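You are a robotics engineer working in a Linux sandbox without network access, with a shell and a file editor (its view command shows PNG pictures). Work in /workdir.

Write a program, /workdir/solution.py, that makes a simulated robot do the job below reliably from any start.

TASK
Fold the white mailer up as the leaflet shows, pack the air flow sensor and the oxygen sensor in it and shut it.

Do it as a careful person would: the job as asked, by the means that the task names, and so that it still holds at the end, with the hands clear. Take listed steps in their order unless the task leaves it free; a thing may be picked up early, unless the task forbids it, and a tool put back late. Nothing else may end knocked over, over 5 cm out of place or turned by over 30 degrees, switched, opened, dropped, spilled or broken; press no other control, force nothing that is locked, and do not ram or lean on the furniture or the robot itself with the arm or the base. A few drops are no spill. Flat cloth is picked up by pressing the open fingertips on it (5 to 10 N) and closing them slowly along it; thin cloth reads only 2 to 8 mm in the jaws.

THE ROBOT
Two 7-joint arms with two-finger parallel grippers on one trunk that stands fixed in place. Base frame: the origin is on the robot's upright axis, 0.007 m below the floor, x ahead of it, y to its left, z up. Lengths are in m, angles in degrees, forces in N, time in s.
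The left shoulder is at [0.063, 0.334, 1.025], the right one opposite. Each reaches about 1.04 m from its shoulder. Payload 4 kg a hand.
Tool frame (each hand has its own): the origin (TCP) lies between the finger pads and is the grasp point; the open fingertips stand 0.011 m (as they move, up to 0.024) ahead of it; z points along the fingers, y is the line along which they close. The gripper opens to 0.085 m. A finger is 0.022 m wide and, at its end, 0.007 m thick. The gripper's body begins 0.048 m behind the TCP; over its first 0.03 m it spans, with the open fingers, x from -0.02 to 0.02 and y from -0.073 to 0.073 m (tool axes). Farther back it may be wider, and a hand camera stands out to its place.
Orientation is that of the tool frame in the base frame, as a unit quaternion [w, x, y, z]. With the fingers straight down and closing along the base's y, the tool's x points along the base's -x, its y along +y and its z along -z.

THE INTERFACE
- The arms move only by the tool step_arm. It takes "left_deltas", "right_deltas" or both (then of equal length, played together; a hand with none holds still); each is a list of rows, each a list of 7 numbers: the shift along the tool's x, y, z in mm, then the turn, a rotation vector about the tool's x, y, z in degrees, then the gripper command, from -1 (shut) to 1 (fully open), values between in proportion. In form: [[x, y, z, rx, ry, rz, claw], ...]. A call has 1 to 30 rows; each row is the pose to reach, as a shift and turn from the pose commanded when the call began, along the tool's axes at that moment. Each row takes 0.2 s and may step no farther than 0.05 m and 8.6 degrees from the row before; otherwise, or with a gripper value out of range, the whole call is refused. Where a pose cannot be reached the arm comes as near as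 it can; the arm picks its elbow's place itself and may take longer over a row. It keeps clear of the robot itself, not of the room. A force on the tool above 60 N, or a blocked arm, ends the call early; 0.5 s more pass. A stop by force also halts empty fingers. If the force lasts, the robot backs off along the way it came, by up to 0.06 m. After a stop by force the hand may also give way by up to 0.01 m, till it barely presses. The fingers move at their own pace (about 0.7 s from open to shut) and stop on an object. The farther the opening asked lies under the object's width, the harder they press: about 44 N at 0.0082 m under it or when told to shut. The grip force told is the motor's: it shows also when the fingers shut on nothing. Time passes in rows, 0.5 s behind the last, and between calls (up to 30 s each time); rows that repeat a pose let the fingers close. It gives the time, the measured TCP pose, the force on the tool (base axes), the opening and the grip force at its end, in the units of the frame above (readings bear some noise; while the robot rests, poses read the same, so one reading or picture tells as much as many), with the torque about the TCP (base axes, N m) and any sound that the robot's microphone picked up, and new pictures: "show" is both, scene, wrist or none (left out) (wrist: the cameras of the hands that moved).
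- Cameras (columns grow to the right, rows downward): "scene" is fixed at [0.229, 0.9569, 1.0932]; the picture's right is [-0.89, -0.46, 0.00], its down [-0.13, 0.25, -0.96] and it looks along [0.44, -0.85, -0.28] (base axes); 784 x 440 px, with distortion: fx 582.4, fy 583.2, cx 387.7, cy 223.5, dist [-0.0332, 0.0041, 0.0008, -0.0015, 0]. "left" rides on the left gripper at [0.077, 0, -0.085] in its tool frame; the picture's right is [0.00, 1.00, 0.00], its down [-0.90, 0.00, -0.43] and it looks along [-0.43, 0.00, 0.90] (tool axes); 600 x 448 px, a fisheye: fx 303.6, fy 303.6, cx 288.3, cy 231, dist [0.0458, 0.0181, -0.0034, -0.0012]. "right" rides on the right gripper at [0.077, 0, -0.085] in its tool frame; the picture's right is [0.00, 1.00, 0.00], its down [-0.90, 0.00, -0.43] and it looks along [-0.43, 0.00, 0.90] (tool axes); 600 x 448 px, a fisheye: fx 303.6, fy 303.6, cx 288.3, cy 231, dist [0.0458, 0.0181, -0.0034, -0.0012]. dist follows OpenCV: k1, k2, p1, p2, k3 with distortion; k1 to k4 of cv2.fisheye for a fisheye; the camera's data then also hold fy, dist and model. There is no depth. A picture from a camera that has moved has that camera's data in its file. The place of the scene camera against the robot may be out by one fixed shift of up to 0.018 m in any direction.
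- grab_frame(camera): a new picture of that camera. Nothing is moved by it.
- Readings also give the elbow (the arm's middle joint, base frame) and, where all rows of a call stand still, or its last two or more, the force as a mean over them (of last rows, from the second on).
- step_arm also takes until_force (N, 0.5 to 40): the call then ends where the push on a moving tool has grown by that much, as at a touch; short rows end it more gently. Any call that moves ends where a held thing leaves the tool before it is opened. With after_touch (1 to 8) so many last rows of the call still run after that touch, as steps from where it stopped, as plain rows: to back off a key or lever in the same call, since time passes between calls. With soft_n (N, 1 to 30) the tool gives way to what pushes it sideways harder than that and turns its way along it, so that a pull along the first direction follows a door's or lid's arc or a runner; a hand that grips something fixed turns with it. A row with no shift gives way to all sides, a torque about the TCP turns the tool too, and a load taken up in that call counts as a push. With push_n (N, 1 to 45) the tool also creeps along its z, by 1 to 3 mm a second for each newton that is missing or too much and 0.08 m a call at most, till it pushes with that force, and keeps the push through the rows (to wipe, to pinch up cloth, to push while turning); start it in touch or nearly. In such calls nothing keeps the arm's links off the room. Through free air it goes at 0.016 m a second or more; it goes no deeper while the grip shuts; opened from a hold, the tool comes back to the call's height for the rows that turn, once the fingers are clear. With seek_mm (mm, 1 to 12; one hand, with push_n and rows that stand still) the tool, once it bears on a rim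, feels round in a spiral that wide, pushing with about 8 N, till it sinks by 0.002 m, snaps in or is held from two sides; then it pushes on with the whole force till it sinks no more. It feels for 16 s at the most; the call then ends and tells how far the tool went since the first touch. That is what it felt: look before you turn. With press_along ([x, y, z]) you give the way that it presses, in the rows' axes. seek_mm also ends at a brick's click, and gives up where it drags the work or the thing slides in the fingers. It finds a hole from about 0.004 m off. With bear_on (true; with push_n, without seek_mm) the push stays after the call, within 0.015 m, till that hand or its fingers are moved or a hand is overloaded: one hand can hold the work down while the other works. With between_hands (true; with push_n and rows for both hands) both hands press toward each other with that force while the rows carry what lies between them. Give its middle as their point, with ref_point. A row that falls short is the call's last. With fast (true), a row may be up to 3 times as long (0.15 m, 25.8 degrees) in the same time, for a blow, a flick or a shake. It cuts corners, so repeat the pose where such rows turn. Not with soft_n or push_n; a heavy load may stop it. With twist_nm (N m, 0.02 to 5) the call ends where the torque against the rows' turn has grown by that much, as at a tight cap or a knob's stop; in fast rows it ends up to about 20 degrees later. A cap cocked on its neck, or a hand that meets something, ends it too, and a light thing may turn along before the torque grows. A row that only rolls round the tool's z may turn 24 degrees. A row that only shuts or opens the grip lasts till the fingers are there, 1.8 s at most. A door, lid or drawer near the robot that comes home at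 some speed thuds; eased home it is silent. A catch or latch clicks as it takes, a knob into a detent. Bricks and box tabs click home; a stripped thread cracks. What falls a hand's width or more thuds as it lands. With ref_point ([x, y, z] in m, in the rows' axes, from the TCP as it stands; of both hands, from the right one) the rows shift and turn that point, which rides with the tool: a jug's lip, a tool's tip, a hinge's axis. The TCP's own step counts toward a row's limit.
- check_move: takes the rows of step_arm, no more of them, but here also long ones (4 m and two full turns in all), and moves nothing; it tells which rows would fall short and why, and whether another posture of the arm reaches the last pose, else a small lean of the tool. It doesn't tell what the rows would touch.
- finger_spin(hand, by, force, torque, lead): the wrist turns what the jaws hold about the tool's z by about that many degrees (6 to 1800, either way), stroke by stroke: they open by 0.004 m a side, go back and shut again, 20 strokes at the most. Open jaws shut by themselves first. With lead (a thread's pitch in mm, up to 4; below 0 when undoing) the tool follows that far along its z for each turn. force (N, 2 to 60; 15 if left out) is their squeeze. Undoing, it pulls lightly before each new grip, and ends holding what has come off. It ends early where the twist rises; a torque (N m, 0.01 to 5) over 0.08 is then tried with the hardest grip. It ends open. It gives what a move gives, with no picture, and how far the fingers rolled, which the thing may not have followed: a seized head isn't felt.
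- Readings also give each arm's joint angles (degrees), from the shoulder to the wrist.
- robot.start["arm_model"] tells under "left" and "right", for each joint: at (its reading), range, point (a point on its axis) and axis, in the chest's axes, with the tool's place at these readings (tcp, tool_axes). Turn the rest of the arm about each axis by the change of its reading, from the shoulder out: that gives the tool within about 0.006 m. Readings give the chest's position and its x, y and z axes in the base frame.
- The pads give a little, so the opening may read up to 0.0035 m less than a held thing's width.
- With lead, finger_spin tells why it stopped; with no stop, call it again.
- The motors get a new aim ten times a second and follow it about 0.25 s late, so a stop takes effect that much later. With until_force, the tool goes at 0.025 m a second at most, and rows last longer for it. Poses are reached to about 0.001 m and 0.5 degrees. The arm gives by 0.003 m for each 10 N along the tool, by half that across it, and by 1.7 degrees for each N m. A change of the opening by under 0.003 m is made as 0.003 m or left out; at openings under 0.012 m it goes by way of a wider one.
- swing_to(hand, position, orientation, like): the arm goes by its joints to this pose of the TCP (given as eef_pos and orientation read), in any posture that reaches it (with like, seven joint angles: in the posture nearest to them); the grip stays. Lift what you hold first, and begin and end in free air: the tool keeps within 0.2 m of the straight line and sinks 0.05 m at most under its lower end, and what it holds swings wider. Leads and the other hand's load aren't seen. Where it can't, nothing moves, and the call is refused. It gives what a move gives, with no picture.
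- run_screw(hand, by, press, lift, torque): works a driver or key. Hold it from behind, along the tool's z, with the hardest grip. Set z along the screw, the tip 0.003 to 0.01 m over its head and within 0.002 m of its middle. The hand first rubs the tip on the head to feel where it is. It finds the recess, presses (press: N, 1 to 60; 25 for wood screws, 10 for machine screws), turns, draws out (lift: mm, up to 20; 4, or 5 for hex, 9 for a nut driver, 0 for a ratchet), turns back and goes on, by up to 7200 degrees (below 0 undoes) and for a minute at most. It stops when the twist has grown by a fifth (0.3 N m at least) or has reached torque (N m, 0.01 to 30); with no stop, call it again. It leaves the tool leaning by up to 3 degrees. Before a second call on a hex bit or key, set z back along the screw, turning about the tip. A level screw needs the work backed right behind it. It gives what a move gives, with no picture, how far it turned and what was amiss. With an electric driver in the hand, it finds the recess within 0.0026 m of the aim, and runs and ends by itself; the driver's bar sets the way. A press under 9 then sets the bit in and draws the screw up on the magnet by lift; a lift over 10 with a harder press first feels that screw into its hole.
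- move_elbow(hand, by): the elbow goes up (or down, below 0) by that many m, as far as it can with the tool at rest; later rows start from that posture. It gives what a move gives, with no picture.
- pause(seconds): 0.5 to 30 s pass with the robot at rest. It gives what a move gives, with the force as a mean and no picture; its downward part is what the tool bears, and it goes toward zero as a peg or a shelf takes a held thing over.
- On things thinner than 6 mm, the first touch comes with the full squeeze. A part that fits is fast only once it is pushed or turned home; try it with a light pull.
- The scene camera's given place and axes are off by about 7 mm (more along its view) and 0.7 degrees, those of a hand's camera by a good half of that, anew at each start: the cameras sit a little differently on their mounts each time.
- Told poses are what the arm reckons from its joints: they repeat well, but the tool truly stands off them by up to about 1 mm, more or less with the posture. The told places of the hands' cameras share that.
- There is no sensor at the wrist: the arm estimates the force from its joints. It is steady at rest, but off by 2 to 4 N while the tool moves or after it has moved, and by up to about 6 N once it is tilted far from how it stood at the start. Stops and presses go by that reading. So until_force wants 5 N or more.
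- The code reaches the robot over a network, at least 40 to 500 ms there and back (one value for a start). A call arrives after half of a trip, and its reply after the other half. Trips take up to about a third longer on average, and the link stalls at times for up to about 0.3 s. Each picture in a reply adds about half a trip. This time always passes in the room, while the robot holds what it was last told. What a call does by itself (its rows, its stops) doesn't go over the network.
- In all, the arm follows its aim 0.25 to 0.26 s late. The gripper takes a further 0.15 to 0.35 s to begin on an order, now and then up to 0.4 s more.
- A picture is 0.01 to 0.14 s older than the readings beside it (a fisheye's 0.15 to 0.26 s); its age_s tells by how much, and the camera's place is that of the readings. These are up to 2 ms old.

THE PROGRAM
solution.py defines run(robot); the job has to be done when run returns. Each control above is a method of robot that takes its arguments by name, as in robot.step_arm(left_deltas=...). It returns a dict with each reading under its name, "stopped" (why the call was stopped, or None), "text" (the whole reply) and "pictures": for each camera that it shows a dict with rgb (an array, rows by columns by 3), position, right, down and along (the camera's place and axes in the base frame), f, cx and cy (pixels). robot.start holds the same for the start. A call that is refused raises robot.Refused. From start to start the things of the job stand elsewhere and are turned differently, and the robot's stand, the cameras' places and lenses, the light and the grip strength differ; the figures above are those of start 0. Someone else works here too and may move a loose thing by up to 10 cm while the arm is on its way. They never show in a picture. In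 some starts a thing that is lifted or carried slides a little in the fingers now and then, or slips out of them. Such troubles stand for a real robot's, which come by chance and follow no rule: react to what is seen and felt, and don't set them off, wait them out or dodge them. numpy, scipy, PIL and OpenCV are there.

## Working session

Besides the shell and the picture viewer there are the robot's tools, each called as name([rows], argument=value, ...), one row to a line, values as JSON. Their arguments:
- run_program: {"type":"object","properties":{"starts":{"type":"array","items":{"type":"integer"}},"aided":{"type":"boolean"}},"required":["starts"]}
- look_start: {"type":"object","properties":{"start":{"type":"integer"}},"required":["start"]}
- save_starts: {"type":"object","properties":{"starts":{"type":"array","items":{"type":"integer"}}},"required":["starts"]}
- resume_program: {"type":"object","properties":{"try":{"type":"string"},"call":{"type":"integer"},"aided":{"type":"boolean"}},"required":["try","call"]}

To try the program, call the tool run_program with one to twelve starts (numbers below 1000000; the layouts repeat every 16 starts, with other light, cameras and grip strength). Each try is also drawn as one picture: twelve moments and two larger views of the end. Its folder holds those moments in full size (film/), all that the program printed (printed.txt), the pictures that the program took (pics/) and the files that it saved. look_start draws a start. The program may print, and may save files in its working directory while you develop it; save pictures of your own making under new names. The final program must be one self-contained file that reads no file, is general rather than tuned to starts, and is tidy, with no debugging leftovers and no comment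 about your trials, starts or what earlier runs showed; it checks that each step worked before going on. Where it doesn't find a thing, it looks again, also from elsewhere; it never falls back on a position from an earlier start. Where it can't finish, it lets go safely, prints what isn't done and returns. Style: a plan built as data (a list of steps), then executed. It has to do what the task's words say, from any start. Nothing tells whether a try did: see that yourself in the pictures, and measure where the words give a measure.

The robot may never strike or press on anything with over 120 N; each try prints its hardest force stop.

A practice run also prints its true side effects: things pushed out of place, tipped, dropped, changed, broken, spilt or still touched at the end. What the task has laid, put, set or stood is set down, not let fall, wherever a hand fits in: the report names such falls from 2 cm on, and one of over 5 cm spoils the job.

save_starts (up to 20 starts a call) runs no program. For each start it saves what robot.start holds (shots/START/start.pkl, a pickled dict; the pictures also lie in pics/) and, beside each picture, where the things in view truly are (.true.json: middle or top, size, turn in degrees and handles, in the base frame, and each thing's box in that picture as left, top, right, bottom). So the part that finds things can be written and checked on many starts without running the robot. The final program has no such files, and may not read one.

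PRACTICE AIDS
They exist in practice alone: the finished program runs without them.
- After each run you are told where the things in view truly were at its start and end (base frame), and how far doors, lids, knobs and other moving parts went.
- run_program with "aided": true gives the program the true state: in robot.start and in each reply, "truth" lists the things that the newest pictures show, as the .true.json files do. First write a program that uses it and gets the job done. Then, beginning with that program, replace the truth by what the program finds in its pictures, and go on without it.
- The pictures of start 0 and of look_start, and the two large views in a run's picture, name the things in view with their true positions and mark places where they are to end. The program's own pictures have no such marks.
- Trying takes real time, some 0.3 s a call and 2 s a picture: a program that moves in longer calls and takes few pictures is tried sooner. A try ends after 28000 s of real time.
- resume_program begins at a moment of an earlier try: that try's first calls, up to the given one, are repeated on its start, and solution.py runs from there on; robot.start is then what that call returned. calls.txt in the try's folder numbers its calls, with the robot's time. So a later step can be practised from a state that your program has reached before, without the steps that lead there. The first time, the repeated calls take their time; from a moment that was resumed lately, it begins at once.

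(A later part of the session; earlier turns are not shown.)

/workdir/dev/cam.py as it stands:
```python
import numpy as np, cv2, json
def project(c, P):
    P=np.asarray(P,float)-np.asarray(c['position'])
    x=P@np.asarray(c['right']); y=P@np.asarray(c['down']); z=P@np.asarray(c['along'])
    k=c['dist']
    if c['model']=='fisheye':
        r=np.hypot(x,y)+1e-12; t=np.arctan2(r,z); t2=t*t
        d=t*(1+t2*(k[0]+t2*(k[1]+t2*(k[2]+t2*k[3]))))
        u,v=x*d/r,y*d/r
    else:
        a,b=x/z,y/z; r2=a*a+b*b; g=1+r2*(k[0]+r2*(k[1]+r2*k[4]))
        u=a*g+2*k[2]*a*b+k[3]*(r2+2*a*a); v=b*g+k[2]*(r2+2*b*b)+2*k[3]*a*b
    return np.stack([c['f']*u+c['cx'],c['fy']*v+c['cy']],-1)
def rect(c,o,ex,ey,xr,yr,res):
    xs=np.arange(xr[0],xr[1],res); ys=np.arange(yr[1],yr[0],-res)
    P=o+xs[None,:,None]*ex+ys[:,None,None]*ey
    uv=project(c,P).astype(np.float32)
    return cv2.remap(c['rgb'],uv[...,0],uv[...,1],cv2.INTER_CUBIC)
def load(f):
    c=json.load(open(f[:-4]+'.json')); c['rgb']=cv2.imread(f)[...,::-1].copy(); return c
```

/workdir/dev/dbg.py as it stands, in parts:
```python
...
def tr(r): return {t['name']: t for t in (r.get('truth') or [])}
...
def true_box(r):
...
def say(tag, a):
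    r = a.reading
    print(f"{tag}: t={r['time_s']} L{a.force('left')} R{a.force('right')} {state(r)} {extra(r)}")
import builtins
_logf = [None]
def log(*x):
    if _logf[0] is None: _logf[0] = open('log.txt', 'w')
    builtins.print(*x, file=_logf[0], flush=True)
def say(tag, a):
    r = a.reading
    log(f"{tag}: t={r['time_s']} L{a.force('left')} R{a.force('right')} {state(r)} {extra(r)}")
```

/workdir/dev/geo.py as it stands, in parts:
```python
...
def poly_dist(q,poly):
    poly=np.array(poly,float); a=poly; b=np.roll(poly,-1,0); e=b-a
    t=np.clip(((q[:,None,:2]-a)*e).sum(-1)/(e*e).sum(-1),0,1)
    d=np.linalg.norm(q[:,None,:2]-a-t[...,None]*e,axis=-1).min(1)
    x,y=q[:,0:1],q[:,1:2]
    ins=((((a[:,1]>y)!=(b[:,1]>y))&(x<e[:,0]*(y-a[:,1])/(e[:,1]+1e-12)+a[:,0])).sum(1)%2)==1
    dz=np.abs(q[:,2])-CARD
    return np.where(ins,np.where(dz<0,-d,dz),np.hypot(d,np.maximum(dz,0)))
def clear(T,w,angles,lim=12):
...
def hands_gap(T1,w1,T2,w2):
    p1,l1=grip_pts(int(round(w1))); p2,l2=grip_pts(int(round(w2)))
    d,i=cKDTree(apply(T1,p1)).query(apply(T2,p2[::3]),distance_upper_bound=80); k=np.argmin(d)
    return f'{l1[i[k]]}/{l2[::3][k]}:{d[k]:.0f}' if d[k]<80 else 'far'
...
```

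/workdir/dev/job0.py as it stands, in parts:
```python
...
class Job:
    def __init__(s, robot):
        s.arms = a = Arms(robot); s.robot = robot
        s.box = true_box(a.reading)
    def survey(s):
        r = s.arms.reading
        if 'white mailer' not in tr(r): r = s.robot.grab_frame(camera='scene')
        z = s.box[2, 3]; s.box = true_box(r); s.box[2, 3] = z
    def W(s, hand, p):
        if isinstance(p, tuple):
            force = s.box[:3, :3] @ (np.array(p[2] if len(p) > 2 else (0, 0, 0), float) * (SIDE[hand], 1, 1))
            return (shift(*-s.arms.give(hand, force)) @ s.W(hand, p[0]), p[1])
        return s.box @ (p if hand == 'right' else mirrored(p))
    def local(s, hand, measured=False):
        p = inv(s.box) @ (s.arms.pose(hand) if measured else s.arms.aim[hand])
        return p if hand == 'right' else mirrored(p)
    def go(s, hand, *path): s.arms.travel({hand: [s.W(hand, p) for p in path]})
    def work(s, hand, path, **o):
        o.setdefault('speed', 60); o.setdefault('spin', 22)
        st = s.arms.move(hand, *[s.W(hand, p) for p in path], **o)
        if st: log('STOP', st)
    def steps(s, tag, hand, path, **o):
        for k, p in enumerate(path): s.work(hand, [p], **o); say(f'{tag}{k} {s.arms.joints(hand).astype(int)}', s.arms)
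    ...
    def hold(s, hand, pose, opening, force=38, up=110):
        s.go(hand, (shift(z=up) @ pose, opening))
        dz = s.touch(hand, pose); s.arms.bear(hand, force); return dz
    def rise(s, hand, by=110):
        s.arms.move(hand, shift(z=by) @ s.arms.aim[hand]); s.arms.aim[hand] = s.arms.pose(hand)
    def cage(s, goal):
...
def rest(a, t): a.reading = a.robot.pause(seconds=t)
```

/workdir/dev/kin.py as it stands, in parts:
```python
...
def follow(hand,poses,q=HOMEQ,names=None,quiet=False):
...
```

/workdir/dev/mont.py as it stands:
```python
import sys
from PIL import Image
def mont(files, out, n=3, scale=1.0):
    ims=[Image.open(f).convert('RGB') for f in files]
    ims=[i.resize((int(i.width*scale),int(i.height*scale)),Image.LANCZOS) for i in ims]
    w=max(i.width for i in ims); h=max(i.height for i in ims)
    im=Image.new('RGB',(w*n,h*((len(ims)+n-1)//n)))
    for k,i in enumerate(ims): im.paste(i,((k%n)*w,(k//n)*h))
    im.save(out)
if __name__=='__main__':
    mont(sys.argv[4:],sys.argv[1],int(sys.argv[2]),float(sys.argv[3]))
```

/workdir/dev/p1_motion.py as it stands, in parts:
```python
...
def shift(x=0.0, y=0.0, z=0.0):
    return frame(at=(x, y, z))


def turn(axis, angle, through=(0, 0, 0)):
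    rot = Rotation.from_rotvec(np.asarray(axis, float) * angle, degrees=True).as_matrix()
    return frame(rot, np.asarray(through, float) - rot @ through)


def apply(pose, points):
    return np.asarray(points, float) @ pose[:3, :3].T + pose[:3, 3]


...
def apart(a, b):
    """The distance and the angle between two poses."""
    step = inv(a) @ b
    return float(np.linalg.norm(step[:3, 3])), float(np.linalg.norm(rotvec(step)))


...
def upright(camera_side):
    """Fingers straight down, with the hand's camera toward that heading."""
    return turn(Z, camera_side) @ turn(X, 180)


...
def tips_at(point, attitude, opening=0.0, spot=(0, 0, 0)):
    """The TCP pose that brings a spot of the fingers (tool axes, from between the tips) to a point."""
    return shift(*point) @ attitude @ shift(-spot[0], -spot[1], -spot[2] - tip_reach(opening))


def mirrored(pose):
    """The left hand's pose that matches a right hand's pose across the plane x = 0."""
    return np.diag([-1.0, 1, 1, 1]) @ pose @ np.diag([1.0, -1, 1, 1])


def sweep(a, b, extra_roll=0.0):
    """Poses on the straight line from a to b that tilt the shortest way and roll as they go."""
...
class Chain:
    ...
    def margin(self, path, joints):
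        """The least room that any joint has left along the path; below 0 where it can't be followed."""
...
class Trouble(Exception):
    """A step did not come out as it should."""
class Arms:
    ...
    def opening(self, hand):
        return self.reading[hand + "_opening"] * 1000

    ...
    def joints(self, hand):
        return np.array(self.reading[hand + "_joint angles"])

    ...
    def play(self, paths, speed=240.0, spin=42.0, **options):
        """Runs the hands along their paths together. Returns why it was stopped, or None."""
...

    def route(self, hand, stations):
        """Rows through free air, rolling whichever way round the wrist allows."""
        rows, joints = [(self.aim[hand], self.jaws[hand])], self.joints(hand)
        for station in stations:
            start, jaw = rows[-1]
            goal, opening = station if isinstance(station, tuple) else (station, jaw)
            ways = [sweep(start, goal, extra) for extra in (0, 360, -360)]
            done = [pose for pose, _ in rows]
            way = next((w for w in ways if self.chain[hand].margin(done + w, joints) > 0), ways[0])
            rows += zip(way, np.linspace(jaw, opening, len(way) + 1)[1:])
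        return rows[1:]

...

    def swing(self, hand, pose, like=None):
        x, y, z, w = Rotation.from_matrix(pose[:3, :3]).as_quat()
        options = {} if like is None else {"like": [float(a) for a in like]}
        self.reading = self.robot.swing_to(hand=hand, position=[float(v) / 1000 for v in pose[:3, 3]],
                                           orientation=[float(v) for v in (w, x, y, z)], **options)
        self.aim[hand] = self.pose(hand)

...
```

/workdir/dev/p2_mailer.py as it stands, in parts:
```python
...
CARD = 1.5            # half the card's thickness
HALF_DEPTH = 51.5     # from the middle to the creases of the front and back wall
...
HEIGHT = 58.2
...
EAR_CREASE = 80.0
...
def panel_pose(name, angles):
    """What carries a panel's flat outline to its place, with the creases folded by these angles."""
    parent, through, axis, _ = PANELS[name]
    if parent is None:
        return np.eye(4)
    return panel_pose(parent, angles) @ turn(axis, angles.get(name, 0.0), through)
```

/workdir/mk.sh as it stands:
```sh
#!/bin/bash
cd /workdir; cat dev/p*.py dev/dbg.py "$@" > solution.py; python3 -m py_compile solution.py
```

```bash
cd /workdir && cat runs/015_*/log.txt | grep -v '^touch' | cut -c1-220
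```

```text
caged: t=16.8 L[-0.7  0.8 -1.5] R[-0.2  0.2  0.2] box [581.4 -23.  745. ] -86.7 t0 wR=1 
bear: t=25.2 L[-1.1  0.9 14.8] R[-0.3  0.4 -0.1] box [581.4 -23.  744.6] -86.7 t0  
scoop0 [  26   45   -8   97    8   39 -133]: t=35.4 L[-1.6  0.8 32.9] R[-11.2   0.    3.1] box [581.5 -22.9 744.5] -86.7 t0  
scoop1 [  -4   48  -32  108   -1   21 -109]: t=37.4 L[-1.8  1.  33.3] R[ 1.6  0.5 -0.7] box [581.5 -22.9 744.6] -86.7 t0  
scoop2 [  -3   46  -32  118    5    4 -101]: t=39.5 L[-2.1  1.3 33.5] R[0.4 0.3 0.2] box [581.5 -22.9 744.6] -86.7 t0  
scoop3 [  8  48 -19 138   3 -43 -98]: t=41.5 L[-1.8  1.1 32.8] R[0.9 0.3 0.6] box [581.5 -22.9 744.6] -86.7 t0  
fold: t=44.7 L[-2.   1.1 32.8] R[-0.5  0.3  1. ] box [581.5 -23.  744.6] -86.7 t0  
held: t=53.6 L[-2.1  1.  33. ] R[-0.5  0.2  1.1] box [581.5 -23.  744.6] -86.7 t0  
free: t=56.2 L[-1.6  0.9 32.7] R[-0.3  0.5  0.3] box [581.5 -22.9 744.6] -86.7 t0  
side0 [-24  74 -76  91  74  77 112]: t=68.9 L[-1.7  1.  33. ] R[ 1.4 -3.8 -0.2] box [581.6 -22.9 744.6] -86.8 t0  
side1 [-12  81 -73  54  58 102 135]: t=70.9 L[-1.7  0.8 32.8] R[-0.4 -1.5 -0.4] box [581.6 -23.  744.5] -86.8 t0 Ro=1 Rt=1 Ri=1 
side2 [-17  84 -80  55  58 100 151]: t=72.7 L[-2.1  1.3 33. ] R[ 1.2 -4.5  0.3] box [581.6 -22.9 744.5] -86.8 t0 Rt=1 Ri=1 
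side3 [-26  92 -88  52  50  99 163]: t=74.7 L[-2.   1.4 33.8] R[ 0.9 -5.8  0.3] box [581.6 -23.  744.5] -86.8 t0 Ro=2 Rt=6 Ri=5 
up0 [-28  94 -92  49  46 100 168]: t=76.2 L[-1.4  1.  32.3] R[ 0.8 -6.6 -0.1] box [581.6 -22.9 744.6] -86.8 t0 Ro=6 Rt=12 Ri=12 
up1 [-28  93 -92  51  45 100 166]: t=77.4 L[-1.7  1.1 33. ] R[ 1.5 -3.6 -3.1] box [581.7 -22.9 744.5] -86.7 t0 Ro=20 Rt=10 Ri=9 
up2 [-26  91 -92  50  43 100 164]: t=79.0 L[-1.7  1.2 32.9] R[ 1.7 -5.1 -0.4] box [581.6 -22.9 744.5] -86.8 t0 Ro=35 Rt=11 Ri=10 
free: t=80.5 L[-1.9  1.4 33.2] R[ 1.5 -0.7 -0.6] box [581.6 -23.  744.5] -86.7 t0 Ro=11 
caged: t=15.1 L[ 1.9  0.2 -0.8] R[-0.4 -1.1  1. ] box [587.9 -50.9 747. ] -107.7 t0  
bear: t=22.8 L[ 0.4  0.7 13.1] R[ 0.  -1.7  0.7] box [587.9 -51.  747. ] -107.8 t0  
scoop0 [  4  56 -50  94  52  54 169]: t=30.5 L[-2.1  2.2 31.1] R[-1.5 -0.4  5.3] box [588. -51. 747.] -107.7 t0  
scoop1 [ -9  51 -47 116  69  16 158]: t=32.3 L[-2.4  2.6 32. ] R[-0.1 -0.2  0.4] box [587.9 -51.  747. ] -107.8 t0  
scoop2 [ -1  48 -41 123 116  18 121]: t=34.1 L[-2.2  2.4 31.1] R[-0.3 -1.8 -0.2] box [587.9 -51.  747. ] -107.8 t0  
scoop3 [ 10  57 -46 136 137  64  96]: t=35.9 L[-2.   2.3 31. ] R[-0.7 -0.8 -1.1] box [587.9 -51.  747. ] -107.8 t0  
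fold: t=39.0 L[-2.   2.3 31.1] R[-0.6 -3.  -1. ] box [588. -51. 747.] -107.7 t0  
held: t=47.5 L[-1.9  2.3 31.1] R[-0.4 -3.1 -1. ] box [588.1 -51.  747. ] -107.8 t0  
free: t=49.7 L[-1.7  2.1 30.8] R[ 1.6 -3.4 -1. ] box [588. -51. 747.] -107.8 t0  
caged: t=9.2 L[ 0.  -1.   0.7] R[ 0.  -0.6  0.1] box [579.6 -24.  745. ] -86.7 t0  
bear: t=16.8 L[ 0.1 -1.6 14.6] R[-0.4  0.   0.5] box [580.5 -24.5 744.4] -86.6 t0  
scoop0 [  40   44   12   97  -14   39 -114]: t=26.3 L[-0.7 -1.8 33. ] R[-6.6 -0.1  6.7] box [580.5 -24.5 744.2] -86.6 t0  
scoop1 [  5  44 -16 108 -31  25 -82]: t=28.9 L[-1.1 -1.6 32.9] R[ 0.2 -1.1  0.3] box [580.5 -24.5 744.3] -86.6 t0  
scoop2 [ -1  45 -28 118 -29   4 -68]: t=30.5 L[-1.3 -1.2 33.3] R[-0.8  0.9 -0.1] box [580.4 -24.4 744.3] -86.7 t0  
scoop3 [ -7  56 -43 138 -17 -47 -70]: t=32.4 L[-0.7 -1.9 32.5] R[-1.   1.1 -0.4] box [580.4 -24.4 744.3] -86.7 t0  
fold: t=35.4 L[-1.1 -1.7 33. ] R[-0.9  1.1 -0.6] box [580.5 -24.3 744.3] -86.7 t0  
held: t=44.0 L[-1.1 -1.6 32.9] R[-0.9  1.  -0.6] box [580.5 -24.3 744.3] -86.7 t0  
free: t=46.3 L[-1.2 -1.5 33.2] R[-0.7 -0.4 -0.2] box [580.5 -24.3 744.3] -86.7 t0  
side0 [  33   51   37   93  -38   49 -164]: t=53.8 L[-0.3 -1.  32.8] R[ 0.4 -2.9  3.5] box [580.5 -24.3 744.3] -86.7 t0  
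side1 [  23   67   36   56  -31   90 -175]: t=55.6 L[-0.9 -0.9 33.9] R[-1.8 -1.3  0.5] box [580.5 -24.3 744.3] -86.7 t0  
side2 [  16   66   30   57  -33   89 -158]: t=57.2 L[-0.3 -0.9 33.3] R[-1.7 -2.7  1.6] box [580.5 -24.2 744.3] -86.7 t0  
side3 [   2   69   21   55  -42   96 -146]: t=59.1 L[-0.3 -0.9 32.9] R[-1.4 -1.8 -1.3] box [580.5 -24.2 744.3] -86.7 t0  
up0 [  -2   71   17   52  -45  101 -143]: t=60.3 L[-0.2 -1.1 32.9] R[-2.6  0.6 -1.3] box [580.5 -24.2 744.3] -86.7 t0  
up1 [   0   69   18   53  -47  102 -143]: t=61.3 L[-0.4 -1.1 33.2] R[-1.6 -0.8 -1.8] box [580.5 -24.2 744.3] -86.7 t0  
up2 [   0   67   18   53  -47  103 -146]: t=62.6 L[-0.2 -1.4 32.9] R[-1.6 -0.5 -0.3] box [580.5 -24.2 744.3] -86.7 t0  
free: t=63.8 L[-0.5 -0.8 33.1] R[-1.6 -0.5 -2.2] box [580.5 -24.2 744.3] -86.7 t0  
```

```bash
cd /workdir && python3 - <<'E'
s=open('dev/p1_motion.py').read()
old=s[s.index('    def route('):s.index('    def swing(')]
new='''    def route(self, hand, stations, then=()):
        """Rows through free air that roll the way round that suits the wrist, also for the poses that follow."""
        rows = [(self.aim[hand], self.jaws[hand])]
        poses = [s[0] if isinstance(s, tuple) else s for s in (*stations, *then)]
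        for k, station in enumerate(stations):
            start, jaw = rows[-1]
            ways = [sweep(start, poses[k], extra) for extra in (0, 360, -360)]
            way = ways[0]
            if apart(start, poses[k])[1] > 20:
                before = [pose for pose, _ in rows]
                after = [pose for a, b in zip(poses[k:], poses[k + 1:]) for pose in sweep(a, b)]
                way = max(ways, key=lambda w: min(self.chain[hand].margin(before + w[::2] + after, self.joints(hand)), 12)
                          - len(w) / 20)
            rows += zip(way, np.linspace(jaw, station[1] if isinstance(station, tuple) else jaw, len(way) + 1)[1:])
        return rows[1:]

    def travel(self, paths, then=(), **options):
        """Takes one hand or both through free air."""
        routes = {hand: self.route(hand, stations, then) for hand, stations in paths.items()}
        count = max(map(len, routes.values()))
        stopped = self.play({hand: rows + rows[-1:] * (count - len(rows)) for hand, rows in routes.items()}, **options)
        if stopped:
            raise Trouble(f"a hand was held up on its way ({stopped})")

'''
s=s.replace(old,new)
open('dev/p1_motion.py','w').write(s)
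s=open('dev/job0.py').read()
s=s.replace("def go(s, hand, *path): s.arms.travel({hand: [s.W(hand, p) for p in path]})","def go(s, hand, *path, then=(), **o): s.arms.travel({hand: [s.W(hand, p) for p in path]}, [s.W(hand, p) for p in then], **o)")
s=s.replace("s.go(hand, (shift(z=up) @ pose, opening))","s.go(hand, (shift(z=up) @ pose, opening), then=[pose])")
s=s.replace("'speed', 60); o.setdefault('spin', 22)","'speed', 80); o.setdefault('spin', 30)")
open('dev/job0.py','w').write(s)
E
cat > dev/p5_paths.py <<'E'


# ---------------------------------------------------------------- hand paths
# All in the mailer's frame and for the right hand; the left hand runs their mirror images.
# A station is a pose, or (pose, opening), or (pose, opening, force that the card will put on the hand).

TIP = 5.7    # half the thickness of the shut fingers
PAD = 11.0   # half a finger's width


def finger(point, lean, spot, camera_side, opening=0.0):
    """The pose of a hand that is turned from upright by lean, with a spot of its fingers at a point.

    The spot is given from between the tips, as it lies while the hand is upright.
    """
    return shift(*point) @ lean @ tips_at(-np.asarray(spot, float), upright(camera_side), opening)


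def outside(name, angles, x, y):
    """A point on a panel's outer face, and that face's normal."""
    pose = panel_pose(name, angles)
    return apply(pose, (x, y, -CARD)), -pose[:3, 2]


def on_floor(x, y, lean=0.0):
    return finger((x, y, CARD), turn(X, -lean), (0, PAD * np.sign(lean), 0), 90 if lean > 0 else -90, 85)


def on_side():
    return finger((190, 0, CARD), turn(Y, 25), (PAD, 0, 0), 180, 60)


def behind_front(angle, load=4.5):
    """The shut fingers lie against the front wall from outside."""
    depth = 12.0 if angle < 65 else 0.0
    point, normal = outside("front", {"front": angle}, 50, -(HALF_DEPTH + HEIGHT - 12 + depth))
    return finger(point, turn(X, 25), (0, PAD, depth), 90), 0, load * normal


def front_pinch(angle):
    """The fingers stand astride the front wall."""
    point = apply(panel_pose("front", {"front": angle}), (35, -(HALF_DEPTH + HEIGHT - 27), 0))
    return finger(point, turn(X, 90 - angle), (0, 0, 0), 180)


def behind_lid(angle):
    """The shut fingers reach behind the tuck flap from the side; the angle is that of the back wall."""
    lean = np.interp(angle, (12, 50), (60, 82))
    point, _ = outside("flap", {"back": angle}, 68, 228)
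    return finger(point, turn(Z, np.interp(angle, (12, 70), (-15, -3))) @ turn(Y, lean),
                  (-PAD * np.clip((90 - angle) / 10, -1, 1), -TIP, 24), 180)


def behind_ear(wall, wall_angle, angle):
    """The shut fingers lie against an ear from outside, with the hand leaning out to the side."""
    way = 1 if wall == "back" else -1
    name = f"right {wall} ear"
    point, normal = outside(name, {wall: wall_angle, name: angle}, EAR_CREASE + 36, way * 86)
    swing = way * np.interp(angle, (0, 140), (8, -25))
    edge = -way * TIP * np.clip((90 - angle + way * -swing) / 10, -1, 1)
    return finger(point, turn(Z, swing) @ turn(Y, 55), (-PAD, edge, 0), 180), 0, 2 * normal
E
cat > tmp/a.py <<'E'
exec(open('dev/geo.py').read())
H=mirrored(on_floor(28,15,8))
print(clear(H,85,{'front':135}))
for an in (0,30,60,90,120,136):
    p=behind_front(an)[0]; print(an,hands_gap(H,85,p,0),clear(p,0,{'front':an}))
B=shift(550,0,745)@turn(Z,-90)
H=mirrored(on_floor(0,-12)); H2=mirrored(on_side())
for an in (12,30,60,85,110,138):
    p=behind_lid(an); A={'front':77,'back':an}; print(an,hands_gap(H if an<90 else H2,85,p,0),clear(p,0,A),'|',clear(H,85,A) if an<90 else clear(H2,60,A,30))
follow('right',[B@behind_lid(an) for an in (12,50,90,138)])
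for w in ('front','back'):
    for an in (-10,0,30,60,90,120,140):
        p=behind_ear(w,79,an)[0]; A={'front':79,'back':79,f'right {w} ear':max(an,0)}
        if w=='back': A['right front ear']=80
        print(w,an,clear(p,0,A,8))
    follow('right',[B@behind_ear(w,79,an)[0] for an in (0,140)])
E
python3 tmp/a.py
```

```text
floor/pad+:-36 front/pad-:7 front/spring+:2 left front ear/pad-:8 left front ear/spring-:4 left outer/pad-:5 table/pad+:3
0 rear/camera:68 front/pad+:0 table/pad+:-20
30 rear/camera:65 front/pad+:0 table/pad+:9
60 rear/camera:58 front/pad+:0
90 wrist/camera:42 front/pad+:0
120 spring+/pad-:26 front/pad+:0
136 follower+/pad-:19 front/pad-:-12
12 far lid/follower-:6 flap/pad-:0 flap/follower-:2 right wing/coupler-:-5 table/pad+:6 | floor/pad+:-41 table/pad+:3
30 far lid/follower-:7 flap/pad-:-1 flap/follower-:3 right wing/follower-:-1 | floor/pad+:-41 table/pad+:3
60 far lid/pad-:7 lid/follower-:3 flap/pad-:-9 flap/follower-:4 right wing/pad-:10 right wing/follower-:2 | floor/pad+:-41 table/pad+:3
85 rear/pad-:42 lid/pad-:0 lid/follower-:3 flap/pad-:-21 flap/follower-:3 right wing/pad-:10 right wing/spring-:7 | floor/pad+:-41 table/pad+:3
110 far flap/pad-:-22 flap/follower-:3 | left rim/pad+:24 left inner/pad+:-14 left inner/follower+:25 left wing/camera:22 table/pad+:3
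138 far lid/pad+:9 lid/follower+:11 flap/pad-:-20 flap/follower-:3 | left rim/pad+:24 left inner/pad+:-14 left inner/follower+:25 table/pad+:3
right 0 [-14  81 -37  53 -33  45 108] margin 36 wrist [ 709 -334  926] 
right 1 [-23  85 -50  60 -39  57 122] margin 41 wrist [ 683 -375  911] 
right 2 [-33  76 -54  86 -42  48 129] margin 43 wrist [ 592 -375  965] 
right 3 [-43  83 -58 111 -44  30 146] margin 29 wrist [ 461 -374  918] 
front -10 right front ear/pad+:4
front 0 right front ear/pad+:-13
front 30 right front ear/pad+:-13
front 60 right front ear/pad+:-12
front 90 right front ear/pad+:-12
front 120 right front ear/pad-:-14 right wing/coupler+:5
front 140 right front ear/pad-:-13 right wing/coupler+:3
right 0 [-41  68 -47 116 -39  18 136] margin 29 wrist [ 446 -393  961] 
right 1 [-14  70 -34  75 -21  63 124] margin 36 wrist [ 639 -305  966] 
back -10 right back ear/pad-:4
back 0 right back ear/pad-:-13
back 30 right back ear/pad-:-13
back 60 right back ear/pad-:-12
back 90 right back ear/pad-:-12
back 120 right front ear/follower-:1 right back ear/pad+:-14
back 140 right front ear/follower-:-7 right back ear/pad+:-13
right 0 [-22  72 -33  70 -25  60 120] margin 36 wrist [ 654 -393  961] 
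right 1 [-36  81 -66 113 -46 -13 132] margin 32 wrist [ 461 -305  966] 
```

```bash
cd /workdir && sed -i 's/np.where(dz<0,-d,dz)/np.where(dz<-0.6,-d,dz)/' dev/geo.py && sed -i 's/(12, 50), (60, 82)/(12, 50), (54, 82)/; s/(12, 70), (-15, -3)/(12, 70), (-10, 0)/; s/68, 228)/68, 232)/; s/(8, -25)/(8, -15)/' dev/p5_paths.py && cat > dev/e1.py <<'E'
def run(robot):
    j = Job(robot); a = j.arms; R, L = 'right', 'left'
    j.cage(shift(535, 20, j.box[2, 3]) @ turn(Z, -91))
    j.box[2, 3] += j.hold(L, on_floor(28, 15, 8), 85); say('bear', a)
    path = [behind_front(an) for an in range(0, 137, 8)]
    p0 = shift(0, -8, 0) @ path[0][0]
    j.go(R, (shift(z=60) @ p0, 0), p0, then=path)
    j.work(R, path); say('front', a); rest(a, 8); say('held', a)
    j.work(R, [behind_front(an, 0) for an in (120, 100, 80, 66, 55)]); say('free', a)
    j.go(R, shift(160, 0, 80) @ j.local(R))
    j.rise(L, 90)
    P = front_pinch(77)
    j.go(L, (shift(0, -12, 55) @ P, 30), P); j.work(L, [(P, 0)]); say(f'pinch {a.opening(L)} {a.reading["left_grasp_force"]}', a)
    tilt = shift(z=1) @ turn(X, 12, (0, -HALF_DEPTH, 0))
    j.work(L, [tilt @ P], show='both'); say('tilt', a); log({k: v['centre'] for k, v in tr(a.reading).items()})
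    p0 = behind_lid(10)
    j.go(R, shift(50, 0, 60) @ p0, shift(50, 0, 0) @ p0, then=[p0, behind_lid(90), behind_lid(138)]); j.work(R, [p0], show='scene'); say('under', a)
    j.work(L, [P, (P, 30)]); j.go(L, shift(0, -12, 55) @ P); say('let go', a); j.survey()
    j.hold(L, on_floor(0, -12), 85); say('bear', a)
    j.steps('lid', R, [behind_lid(an) for an in (20, 30, 45, 60, 75, 85)]); rest(a, 3)
    j.work(R, [behind_lid(an) for an in (70, 55, 42)]); say('eased', a)
    j.rise(L, 90); j.survey(); j.hold(L, on_side(), 60); say('bear', a)
    j.work(R, [behind_lid(an) for an in range(50, 121, 10)]); say('lid', a)
    j.steps('lid', R, [behind_lid(an) for an in (130, 136, 141)]); rest(a, 8); say('held', a)
    j.work(R, [behind_lid(an) for an in range(130, 59, -10)]); say('free', a)
    j.go(R, shift(110, 0, 0) @ j.local(R), show='both')
E
./mk.sh dev/job0.py dev/e1.py
```

```text
(no output)
```

run_program(starts=[9], aided=true)

```text
start 9: the program crashed; ended at 46 s after 16 calls; force stops 0; side effects: return box front is still touched; picture: runs/016_start9/film.png
truly, at the start (base frame, m): white mailer middle [0.604, -0.086, 0.744], turned -96.0 degrees; air flow sensor middle [0.765, -0.347, 0.752], turned -22.0 degrees; white mailer inside top [0.608, -0.087, 0.746], turned -96.0 degrees; oxygen sensor middle [0.649, 0.308, 0.754], turned 1.0 degrees; white mailer right inner wall middle [0.585, -0.262, 0.744], turned to -0.0 degrees (shut 90.0, open 0.0); white mailer right wall top middle [0.589, -0.23, 0.744], turned to -0.0 degrees (shut 90.0, open 0.0); white mailer right outer wall middle [0.592, -0.198, 0.744], turned to -0.0 degrees (shut 90.0, open 0.0); white mailer right front ear middle [0.515, -0.18, 0.744], turned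 to -0.0 degrees (shut 90.0, open 0.0); white mailer right back ear middle [0.672, -0.196, 0.744], turned to 0.0 degrees (shut 90.0, open 0.0); white mailer front wall middle [0.524, -0.078, 0.744], turned to 0.0 degrees (shut 90.0, open 0.0); white mailer right lid wing middle [0.753, -0.195, 0.744], turned to 0.0 degrees (shut 90.0, open 0.0); white mailer back wall middle [0.684, -0.095, 0.744], turned to -0.0 degrees (shut 90.0, open 0.0); white mailer lid middle [0.763, -0.103, 0.744], turned to -0.0 degrees (shut 90.0, open 0.0); white mailer left inner wall middle [0.622, 0.089, 0.744], turned to -0.0 degrees (shut 90.0, open 0.0); white mailer left front ear middle [0.536, 0.024, 0.744], turned to -0.0 degrees (shut 90.0, open 0.0); white mailer left wall top middle [0.619, 0.058, 0.744], turned to -0.0 degrees (shut 90.0, open 0.0)
truly, at the end (base frame, m): white mailer middle [0.535, 0.007, 0.746], turned -92.0 degrees; air flow sensor middle [0.765, -0.347, 0.752], turned -22.0 degrees; white mailer inside top [0.539, 0.007, 0.747], turned -92.0 degrees; oxygen sensor middle [0.649, 0.308, 0.754], turned 1.0 degrees; white mailer front wall middle [0.472, 0.009, 0.772], turned to 64.5 degrees (shut 90.0, open 0.0); white mailer left front ear middle [0.475, 0.111, 0.771], turned to -0.1 degrees (shut 90.0, open 0.0); white mailer left outer wall middle [0.539, 0.12, 0.746], turned to 0.2 degrees (shut 90.0, open 0.0); white mailer right front ear middle [0.469, -0.093, 0.771], turned to -0.1 degrees (shut 90.0, open 0.0); white mailer left wall top middle [0.54, 0.152, 0.746], turned to 0.0 degrees (shut 90.0, open 0.0); white mailer back wall middle [0.616, 0.005, 0.745], turned to -0.0 degrees (shut 90.0, open 0.0); white mailer left inner wall middle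 [0.541, 0.183, 0.747], turned to 0.0 degrees (shut 90.0, open 0.0); white mailer right inner wall middle [0.53, -0.169, 0.745], turned to -0.0 degrees (shut 90.0, open 0.0); white mailer right outer wall middle [0.532, -0.105, 0.746], turned to 0.0 degrees (shut 90.0, open 0.0); white mailer left back ear middle [0.617, 0.107, 0.746], turned to 0.2 degrees (shut 90.0, open 0.0); white mailer right wall top middle [0.531, -0.138, 0.745], turned to -0.0 degrees (shut 90.0, open 0.0); white mailer right back ear middle [0.611, -0.098, 0.745], turned to 0.1 degrees (shut 90.0, open 0.0)
truly, parts that move: white mailer right inner wall turns from 90 (shut) to 0 (open) degrees: -0 at the start, -0 to -0 on the way, -0 at the end; white mailer right wall top turns from 90 (shut) to 0 (open) degrees: -0 at the start, -0 to -0 on the way, -0 at the end; white mailer right outer wall turns from 90 (shut) to 0 (open) degrees: -0 at the start, -0 to -0 on the way, 0 at the end; white mailer right front ear turns from 90 (shut) to 0 (open) degrees: -0 at the start, -0.1 to -0 on the way, -0.1 at the end; white mailer right back ear turns from 90 (shut) to 0 (open) degrees: 0 at the start, 0 to 0.1 on the way, 0.1 at the end; white mailer front wall turns from 90 (shut) to 0 (open) degrees: 0 at the start, 0 to 134.1 on the way, 64.5 at the end; white mailer right lid wing turns from 90 (shut) to 0 (open) degrees: 0 at the start, 0 to 0 on the way, -0 at the end; white mailer back wall turns from 90 (shut) to 0 (open) degrees: -0 at the start, -0 to -0 on the way, -0 at the end
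Traceback (most recent call last):
  File "solution.py", line 494, in run
    j.work(L, [tilt @ P], show='both'); say('tilt', a); log({k: v['centre'] for k, v in tr(a.reading).items()})
                                                                ~^^^^^^^^^^
KeyError: 'centre'
```

```bash
cd /workdir && cat runs/016_*/log.txt | cut -c1-420; tail -1 runs/016_start9/calls.txt
```

```text
caged: t=9.8 L[-0.8 -0.7 -1.1] R[-0.3 -0.2 -0.2] box [534.7   4.4 744.9] -91.7 t0  
touch left err [ 0.3  0.1 -0.1] dz -0.10
bear: t=17.4 L[-0.8 -0.6 16.4] R[-1.6  0.8 -0.5] box [535.7   3.8 744.4] -91.7 t0  
front: t=25.7 L[-3.   0.4 37.7] R[-1.4  1.7  3.6] box [536.2   3.7 744.3] -91.4 t0 F=133 
held: t=34.3 L[-3.   0.4 38.2] R[-0.7  0.8  3.3] box [536.5   3.7 744.4] -91.4 t0 F=134 
free: t=36.5 L[-2.7  0.4 37.7] R[-1.1  0.4 -1.4] box [536.3   3.6 744.3] -91.4 t0 F=79 
pinch 2.8 88.4: t=44.9 L[-1.1 -0.5  0.6] R[-2.1 -0.2  0.8] box [535.5   6.6 745. ] -91.8 t0 F=77 
tilt: t=46.0 L[-2.1 -2.  -1. ] R[-0.4 -0.6 -0.1] box [535.2   6.6 745.9] -91.6 t0 F=64 
16 46.0 s step_arm
```

```bash
cd /workdir && python3 - <<'E'
s=open('dev/job0.py').read()
s=s.replace('''        s.box = true_box(a.reading)
''','''        r = a.reading
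        if 'white mailer' not in tr(r): r = robot.grab_frame(camera='scene')
        s.box = true_box(r)
        if a.reading['time_s'] > 1: s.box[2, 3] = globals().get('BOXZ', 744.8)
''',1)
open('dev/job0.py','w').write(s)
s=open('dev/e1.py').read()
i=s.index("    j.cage("); k=s.index("    tilt = ")
open('dev/e_front.py','w').write(s)
s=s[:i]+"    a.jaws[L] = 0; P = j.local(L)\n"+s[k:]
s=s.replace("tilt = shift(z=1) @ turn(X, 12, (0, -HALF_DEPTH, 0))","tilt = shift(z=8) @ turn(Y, -12, (-121, 0, 0)); tilt = np.diag([-1.,1,1,1]) @ tilt @ np.diag([-1.,1,1,1])").replace("v['centre']","v.get('centre')").replace("tr(a.reading).items()","tr(a.reading).items() if 'lid' in k or 'tuck' in k")
open('dev/e1.py','w').write(s)
E
./mk.sh dev/job0.py dev/e1.py
```

```text
(no output)
```

resume_program(try="016_start9", call=15, aided=true)

```text
start 9: the program ran to its end; ended at 107 s after 29 calls; force stops 0; side effects: return box left inner is still touched; picture: runs/017_start9/film.png
truly, at the start (base frame, m): white mailer middle [0.604, -0.086, 0.744], turned -96.0 degrees; air flow sensor middle [0.765, -0.347, 0.752], turned -22.0 degrees; white mailer inside top [0.608, -0.087, 0.746], turned -96.0 degrees; oxygen sensor middle [0.649, 0.308, 0.754], turned 1.0 degrees; white mailer right inner wall middle [0.585, -0.262, 0.744], turned to -0.0 degrees (shut 90.0, open 0.0); white mailer right wall top middle [0.589, -0.23, 0.744], turned to -0.0 degrees (shut 90.0, open 0.0); white mailer right outer wall middle [0.592, -0.198, 0.744], turned to -0.0 degrees (shut 90.0, open 0.0); white mailer right front ear middle [0.515, -0.18, 0.744], turned to -0.0 degrees (shut 90.0, open 0.0); white mailer right back ear middle [0.672, -0.196, 0.744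], turned to 0.0 degrees (shut 90.0, open 0.0); white mailer front wall middle [0.524, -0.078, 0.744], turned to 0.0 degrees (shut 90.0, open 0.0); white mailer right lid wing middle [0.753, -0.195, 0.744], turned to 0.0 degrees (shut 90.0, open 0.0); white mailer back wall middle [0.684, -0.095, 0.744], turned to -0.0 degrees (shut 90.0, open 0.0); white mailer lid middle [0.763, -0.103, 0.744], turned to -0.0 degrees (shut 90.0, open 0.0); white mailer left inner wall middle [0.622, 0.089, 0.744], turned to -0.0 degrees (shut 90.0, open 0.0); white mailer left front ear middle [0.536, 0.024, 0.744], turned to -0.0 degrees (shut 90.0, open 0.0); white mailer left wall top middle [0.619, 0.058, 0.744], turned to -0.0 degrees (shut 90.0, open 0.0)
truly, at the end (base frame, m): white mailer middle [0.532, 0.01, 0.745], turned -91.0 degrees; air flow sensor middle [0.765, -0.347, 0.752], turned -22.0 degrees; white mailer inside top [0.536, 0.01, 0.746], turned -91.0 degrees; oxygen sensor middle [0.649, 0.308, 0.754], turned 1.0 degrees; white mailer left inner wall middle [0.536, 0.186, 0.744], turned to 0.2 degrees (shut 90.0, open 0.0); white mailer left wall top middle [0.535, 0.155, 0.744], turned to -0.2 degrees (shut 90.0, open 0.0); white mailer left outer wall middle [0.534, 0.123, 0.745], turned to 0.0 degrees (shut 90.0, open 0.0); white mailer left back ear middle [0.592, 0.111, 0.771], turned to -1.1 degrees (shut 90.0, open 0.0); white mailer left front ear middle [0.477, 0.114, 0.772], turned to -0.1 degrees (shut 90.0, open 0.0); white mailer right lid wing middle [0.602, -0.085, 0.851], turned to 0.8 degrees (shut 90.0, open 0.0); white mailer left lid wing middle [0.606, 0.102, 0.851], turned to 0.8 degrees (shut 90.0, open 0.0); white mailer right back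 ear middle [0.587, -0.094, 0.771], turned to -1.1 degrees (shut 90.0, open 0.0); white mailer back wall middle [0.589, 0.009, 0.773], turned to 78.0 degrees (shut 90.0, open 0.0); white mailer front wall middle [0.475, 0.011, 0.773], turned to 78.8 degrees (shut 90.0, open 0.0); white mailer tuck flap middle [0.618, 0.008, 0.924], turned to 0.9 degrees (shut 90.0, open 0.0); white mailer lid middle [0.605, 0.009, 0.85], turned to 1.4 degrees (shut 90.0, open 0.0)
truly, parts that move: white mailer right inner wall turns from 90 (shut) to 0 (open) degrees: -0 at the start, -0 to -0 on the way, -0 at the end; white mailer right wall top turns from 90 (shut) to 0 (open) degrees: -0 at the start, -0 to -0 on the way, -0 at the end; white mailer right outer wall turns from 90 (shut) to 0 (open) degrees: -0 at the start, -0 to -0 on the way, 0 at the end; white mailer right front ear turns from 90 (shut) to 0 (open) degrees: -0 at the start, -0.1 to -0 on the way, -0.1 at the end; white mailer right back ear turns from 90 (shut) to 0 (open) degrees: 0 at the start, -1.1 to 0.1 on the way, -1.1 at the end; white mailer front wall turns from 90 (shut) to 0 (open) degrees: 0 at the start, 0 to 134.1 on the way, 78.8 at the end; white mailer right lid wing turns from 90 (shut) to 0 (open) degrees: 0 at the start, 0 to 1.9 on the way, 0.8 at the end; white mailer back wall turns from 90 (shut) to 0 (open) degrees: -0 at the start, -0 to 81 on the way, 78 at the end
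```

```bash
cd /workdir && cat runs/017_*/log.txt | cut -c1-420; tail -1 runs/017_start9/calls.txt; python3 dev/mont.py tmp/m.png 3 0.65 runs/017_start9/pics/*.png; ls runs/017_start9/pics/*.png
```

```text
tilt: t=46.0 L[-1.6 -0.8 -1.6] R[-0.6 -0.3  0.7] box [534.7  10.2 775.5] -92.2 t12 F=75 Lo=3 Lt=4 Li=3 
{}
under: t=51.3 L[-4.5  2.8 -1.7] R[ 1.7 -5.7  0.4] box [534.4  16.2 768.1] -90.6 t12 F=76 Lo=3 Lt=4 Li=4 wR=2 
let go: t=54.2 L[-1.2 -2.1 -0.1] R[0.9 0.6 1.3] box [535.4   7.7 751.5] -91.4 t4 F=79 B=1 Lo=1 Lt=1 Li=1 lid=1 wL=1 wR=1 
touch left err [-0.2 -0.1  0.5] dz -0.18
bear: t=61.0 L[-0.9 -1.5 18.2] R[-0.1  0.5 -1.4] box [535.7   7.9 744.3] -91.0 t0 F=79 B=5 eLB=1 Lo=1 Lt=1 lid=4 wR=1 
lid0 [-20  88 -67  52  10  47  85]: t=62.0 L[-2.  -1.1 34.6] R[-1.6 -1.2 -2.5] box [535.7   7.9 744.3] -91.0 t0 F=79 B=13 eLB=1 Lo=1 Lt=1 lid=9 wR=1 tuck=1 
lid1 [-23  91 -72  55   8  48  90]: t=63.1 L[-2.   0.1 37.2] R[-1.2  0.6 -3.6] box [535.6   7.9 744.3] -91.0 t0 F=79 B=22 eLB=1 Lo=1 Lt=1 lid=12 wR=1 tuck=1 
lid2 [-27  96 -79  58   5  51  96]: t=64.3 L[-1.8  0.2 37.6] R[-1.8  0.5 -3.6] box [535.6   7.9 744.4] -91.0 t0 F=79 B=38 eLB=1 Lo=1 Lt=1 lid=12 wR=1 tuck=1 
lid3 [-31  96 -80  66   3  50  97]: t=66.3 L[-1.9  0.  37.4] R[-0.6 -0.7 -2.1] box [535.8   8.  744.4] -90.9 t0 F=79 B=54 eLB=1 Lo=1 Lt=1 lid=11 wR=1 tuck=1 
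lid4 [-35  94 -80  76   3  45  96]: t=67.5 L[-2.1  0.3 37.5] R[ 0.4 -0.8 -3. ] box [535.7   7.9 744.2] -91.0 t0 F=79 B=70 eLB=1 Lo=1 Lt=1 lid=10 wR=1 tuck=1 
lid5 [-37  92 -80  84   3  41  95]: t=68.7 L[-2.   0.2 37.3] R[-1.3 -0.1 -3.9] box [535.8   8.  744.3] -90.9 t0 F=79 B=81 eLB=1 Lo=1 Lt=1 lid=10 wR=1 tuck=1 
eased: t=75.0 L[-2.   0.2 37.2] R[-1.7  0.9 -1.8] box [535.8   7.9 744.3] -91.0 t0 F=79 B=42 eLB=1 Lo=1 Lt=1 lid=1 wR=1 tuck=1 
touch left err [-0.5  0.5  0.9] dz -0.11
bear: t=83.4 L[-2.9 -1.1 20.9] R[-3.  -0.2 -1.9] box [531.8   9.9 744.5] -91.3 t0 F=79 B=41 eLB=1 lid=1 wL=1 wR=1 tuck=1 
lid: t=87.7 L[-4.9 -0.9 38.9] R[-1.   0.1 -2.3] box [531.8   9.9 744.7] -91.3 t0 F=79 eLB=1 lid=7 wL=1 wR=1 tuck=1 
lid0 [-47  95 -76 110   5  23  98]: t=88.7 L[-4.9 -0.9 38.8] R[-1.8 -0.2 -2.1] box [531.8   9.9 744.7] -91.3 t0 F=79 eLB=1 lid=7 wL=1 wR=1 tuck=1 
lid1 [-48  97 -75 112   7  22  99]: t=90.5 L[-5.1 -0.9 38.8] R[-2.4  0.2 -1.6] box [531.8   9.9 744.7] -91.3 t0 F=79 lid=7 wL=1 wR=1 tuck=1 
lid2 [-48  98 -73 114   8  20 100]: t=92.0 L[-5.1 -0.9 39. ] R[-0.9 -0.2 -1.7] box [531.8  10.  744.7] -91.3 t0 F=79 eLB=-1 lid=9 wL=1 wR=1 tuck=1 
held: t=100.7 L[-5.1 -0.7 38.8] R[-1.5  0.  -1.4] box [531.8  10.  744.7] -91.3 t0 F=79 eLB=-1 lid=9 wL=1 wR=1 tuck=1 
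free: t=105.1 L[-4.9 -0.8 38.8] R[-2.5  0.2 -2.6] box [531.9  10.  744.6] -91.1 t0 F=79 B=78 eLB=-1 eRB=-1 lid=1 wL=1 wR=1 tuck=1 
44 107.1 s step_arm
runs/017_start9/pics/023_left.png
runs/017_start9/pics/023_scene.png
runs/017_start9/pics/025_scene.png
runs/017_start9/pics/058_right.png
runs/017_start9/pics/058_scene.png
```

View /workdir/tmp/m.png

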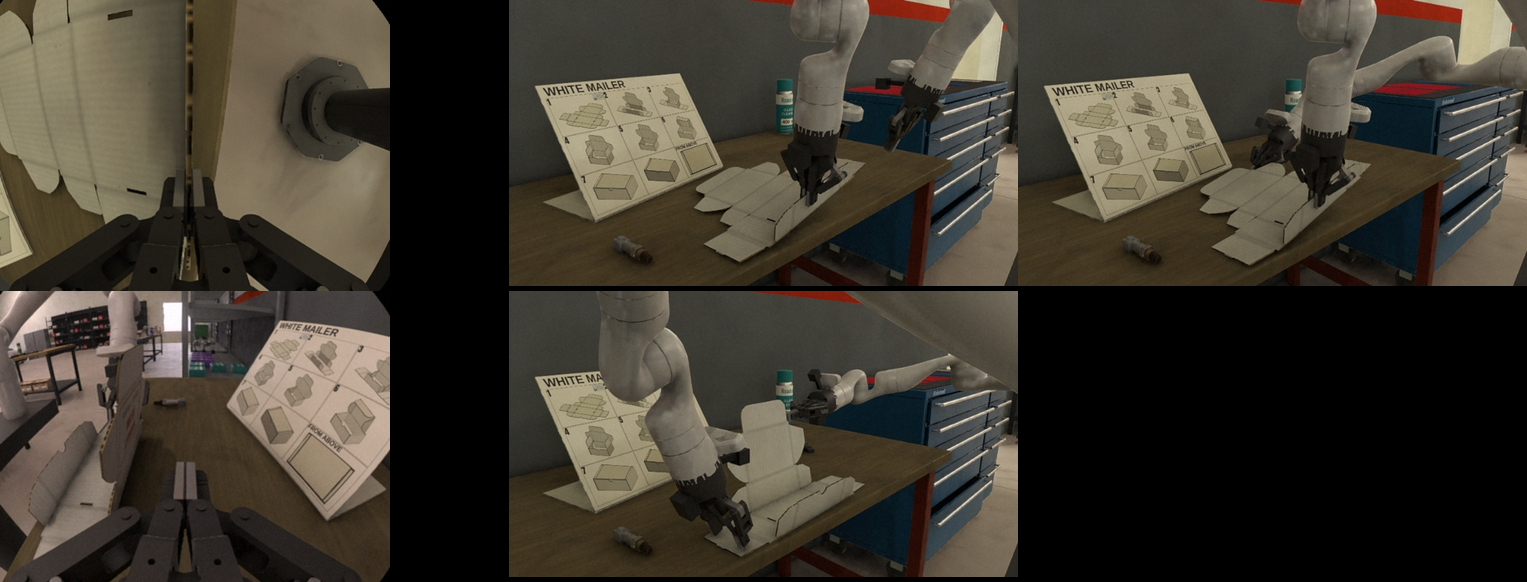

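```bash
cd /workdir && cp dev/e1.py dev/e_lid.py && cat > dev/e1.py <<'E'
def run(robot):
    j = Job(robot); a = j.arms; R, L = 'right', 'left'
    for h, o in ((R, L), (L, R)):
        if h == L:
            j.hold(R, on_side(), 60); j.rise(L, 110); j.survey()
        for w in ('back', 'front'):
            path = [behind_ear(w, 80, an) for an in range(-20, 141, 10)]
            j.go(h, (shift(40, 0, 70) @ path[0][0], 0), shift(25, 0, 0) @ path[0][0], path[0][0], then=path)
            j.work(h, path[:12]); say(f'{h} {w} 90', a)
            j.work(h, path[12:], show='wrist'); say('140', a); rest(a, 6)
            j.work(h, [behind_ear(w, 80, an)[0] for an in range(130, 49, -20)]); 
            j.go(h, shift(50, 0, 30) @ j.local(h), show='wrist'); say('free', a)
    robot.grab_frame(camera='scene')
E
./mk.sh dev/job0.py dev/e1.py
```

```text
(no output)
```

resume_program(try="017_start9", call=44, aided=true)

```text
start 9: the program ran to its end; ended at 182 s after 30 calls; force stops 0; side effects: return box right inner is still touched; picture: runs/018_start9/film.png
truly, at the start (base frame, m): white mailer middle [0.604, -0.086, 0.744], turned -96.0 degrees; air flow sensor middle [0.765, -0.347, 0.752], turned -22.0 degrees; white mailer inside top [0.608, -0.087, 0.746], turned -96.0 degrees; oxygen sensor middle [0.649, 0.308, 0.754], turned 1.0 degrees; white mailer right inner wall middle [0.585, -0.262, 0.744], turned to -0.0 degrees (shut 90.0, open 0.0); white mailer right wall top middle [0.589, -0.23, 0.744], turned to -0.0 degrees (shut 90.0, open 0.0); white mailer right outer wall middle [0.592, -0.198, 0.744], turned to -0.0 degrees (shut 90.0, open 0.0); white mailer right front ear middle [0.515, -0.18, 0.744], turned to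 -0.0 degrees (shut 90.0, open 0.0); white mailer right back ear middle [0.672, -0.196, 0.744], turned to 0.0 degrees (shut 90.0, open 0.0); white mailer front wall middle [0.524, -0.078, 0.744], turned to 0.0 degrees (shut 90.0, open 0.0); white mailer right lid wing middle [0.753, -0.195, 0.744], turned to 0.0 degrees (shut 90.0, open 0.0); white mailer back wall middle [0.684, -0.095, 0.744], turned to -0.0 degrees (shut 90.0, open 0.0); white mailer lid middle [0.763, -0.103, 0.744], turned to -0.0 degrees (shut 90.0, open 0.0); white mailer left inner wall middle [0.622, 0.089, 0.744], turned to -0.0 degrees (shut 90.0, open 0.0); white mailer left front ear middle [0.536, 0.024, 0.744], turned to -0.0 degrees (shut 90.0, open 0.0); white mailer left wall top middle [0.619, 0.058, 0.744], turned to -0.0 degrees (shut 90.0, open 0.0)
truly, at the end (base frame, m): white mailer middle [0.532, 0.01, 0.745], turned -91.0 degrees; air flow sensor middle [0.765, -0.347, 0.752], turned -22.0 degrees; white mailer inside top [0.536, 0.01, 0.746], turned -91.0 degrees; oxygen sensor middle [0.649, 0.308, 0.754], turned 1.0 degrees; white mailer right inner wall middle [0.529, -0.166, 0.744], turned to 0.2 degrees (shut 90.0, open 0.0); white mailer right wall top middle [0.529, -0.135, 0.744], turned to -0.2 degrees (shut 90.0, open 0.0); white mailer right outer wall middle [0.53, -0.102, 0.745], turned to -0.0 degrees (shut 90.0, open 0.0); white mailer left inner wall middle [0.536, 0.187, 0.745], turned to 0.2 degrees (shut 90.0, open 0.0); white mailer left wall top middle [0.535, 0.155, 0.745], turned to -0.2 degrees (shut 90.0, open 0.0); white mailer left front ear middle [0.496, 0.095, 0.777], turned to 79.8 degrees (shut 90.0, open 0.0); white mailer left outer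 wall middle [0.534, 0.123, 0.745], turned to 0.1 degrees (shut 90.0, open 0.0); white mailer right front ear middle [0.493, -0.073, 0.777], turned to 79.8 degrees (shut 90.0, open 0.0); white mailer right back ear middle [0.569, -0.075, 0.777], turned to 78.8 degrees (shut 90.0, open 0.0); white mailer left back ear middle [0.573, 0.094, 0.777], turned to 78.1 degrees (shut 90.0, open 0.0); white mailer right lid wing middle [0.613, -0.084, 0.848], turned to 0.7 degrees (shut 90.0, open 0.0); white mailer left lid wing middle [0.617, 0.102, 0.848], turned to 0.8 degrees (shut 90.0, open 0.0)
truly, parts that move: white mailer right inner wall turns from 90 (shut) to 0 (open) degrees: -0 at the start, -0 to 0.2 on the way, 0.2 at the end; white mailer right wall top turns from 90 (shut) to 0 (open) degrees: -0 at the start, -0.2 to -0 on the way, -0.2 at the end; white mailer right outer wall turns from 90 (shut) to 0 (open) degrees: -0 at the start, -0.1 to 0.8 on the way, -0 at the end; white mailer right front ear turns from 90 (shut) to 0 (open) degrees: -0 at the start, -0.1 to 137.2 on the way, 79.8 at the end; white mailer right back ear turns from 90 (shut) to 0 (open) degrees: 0 at the start, -1.1 to 134.8 on the way, 78.8 at the end; white mailer front wall turns from 90 (shut) to 0 (open) degrees: 0 at the start, 0 to 82.8 on the way, 74.8 at the end; white mailer right lid wing turns from 90 (shut) to 0 (open) degrees: 0 at the start, 0 to 1.9 on the way, 0.7 at the end; white mailer back wall turns from 90 (shut) to 0 (open) degrees: -0 at the start, -0 to 83.2 on the way, 72.6 at the end
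```

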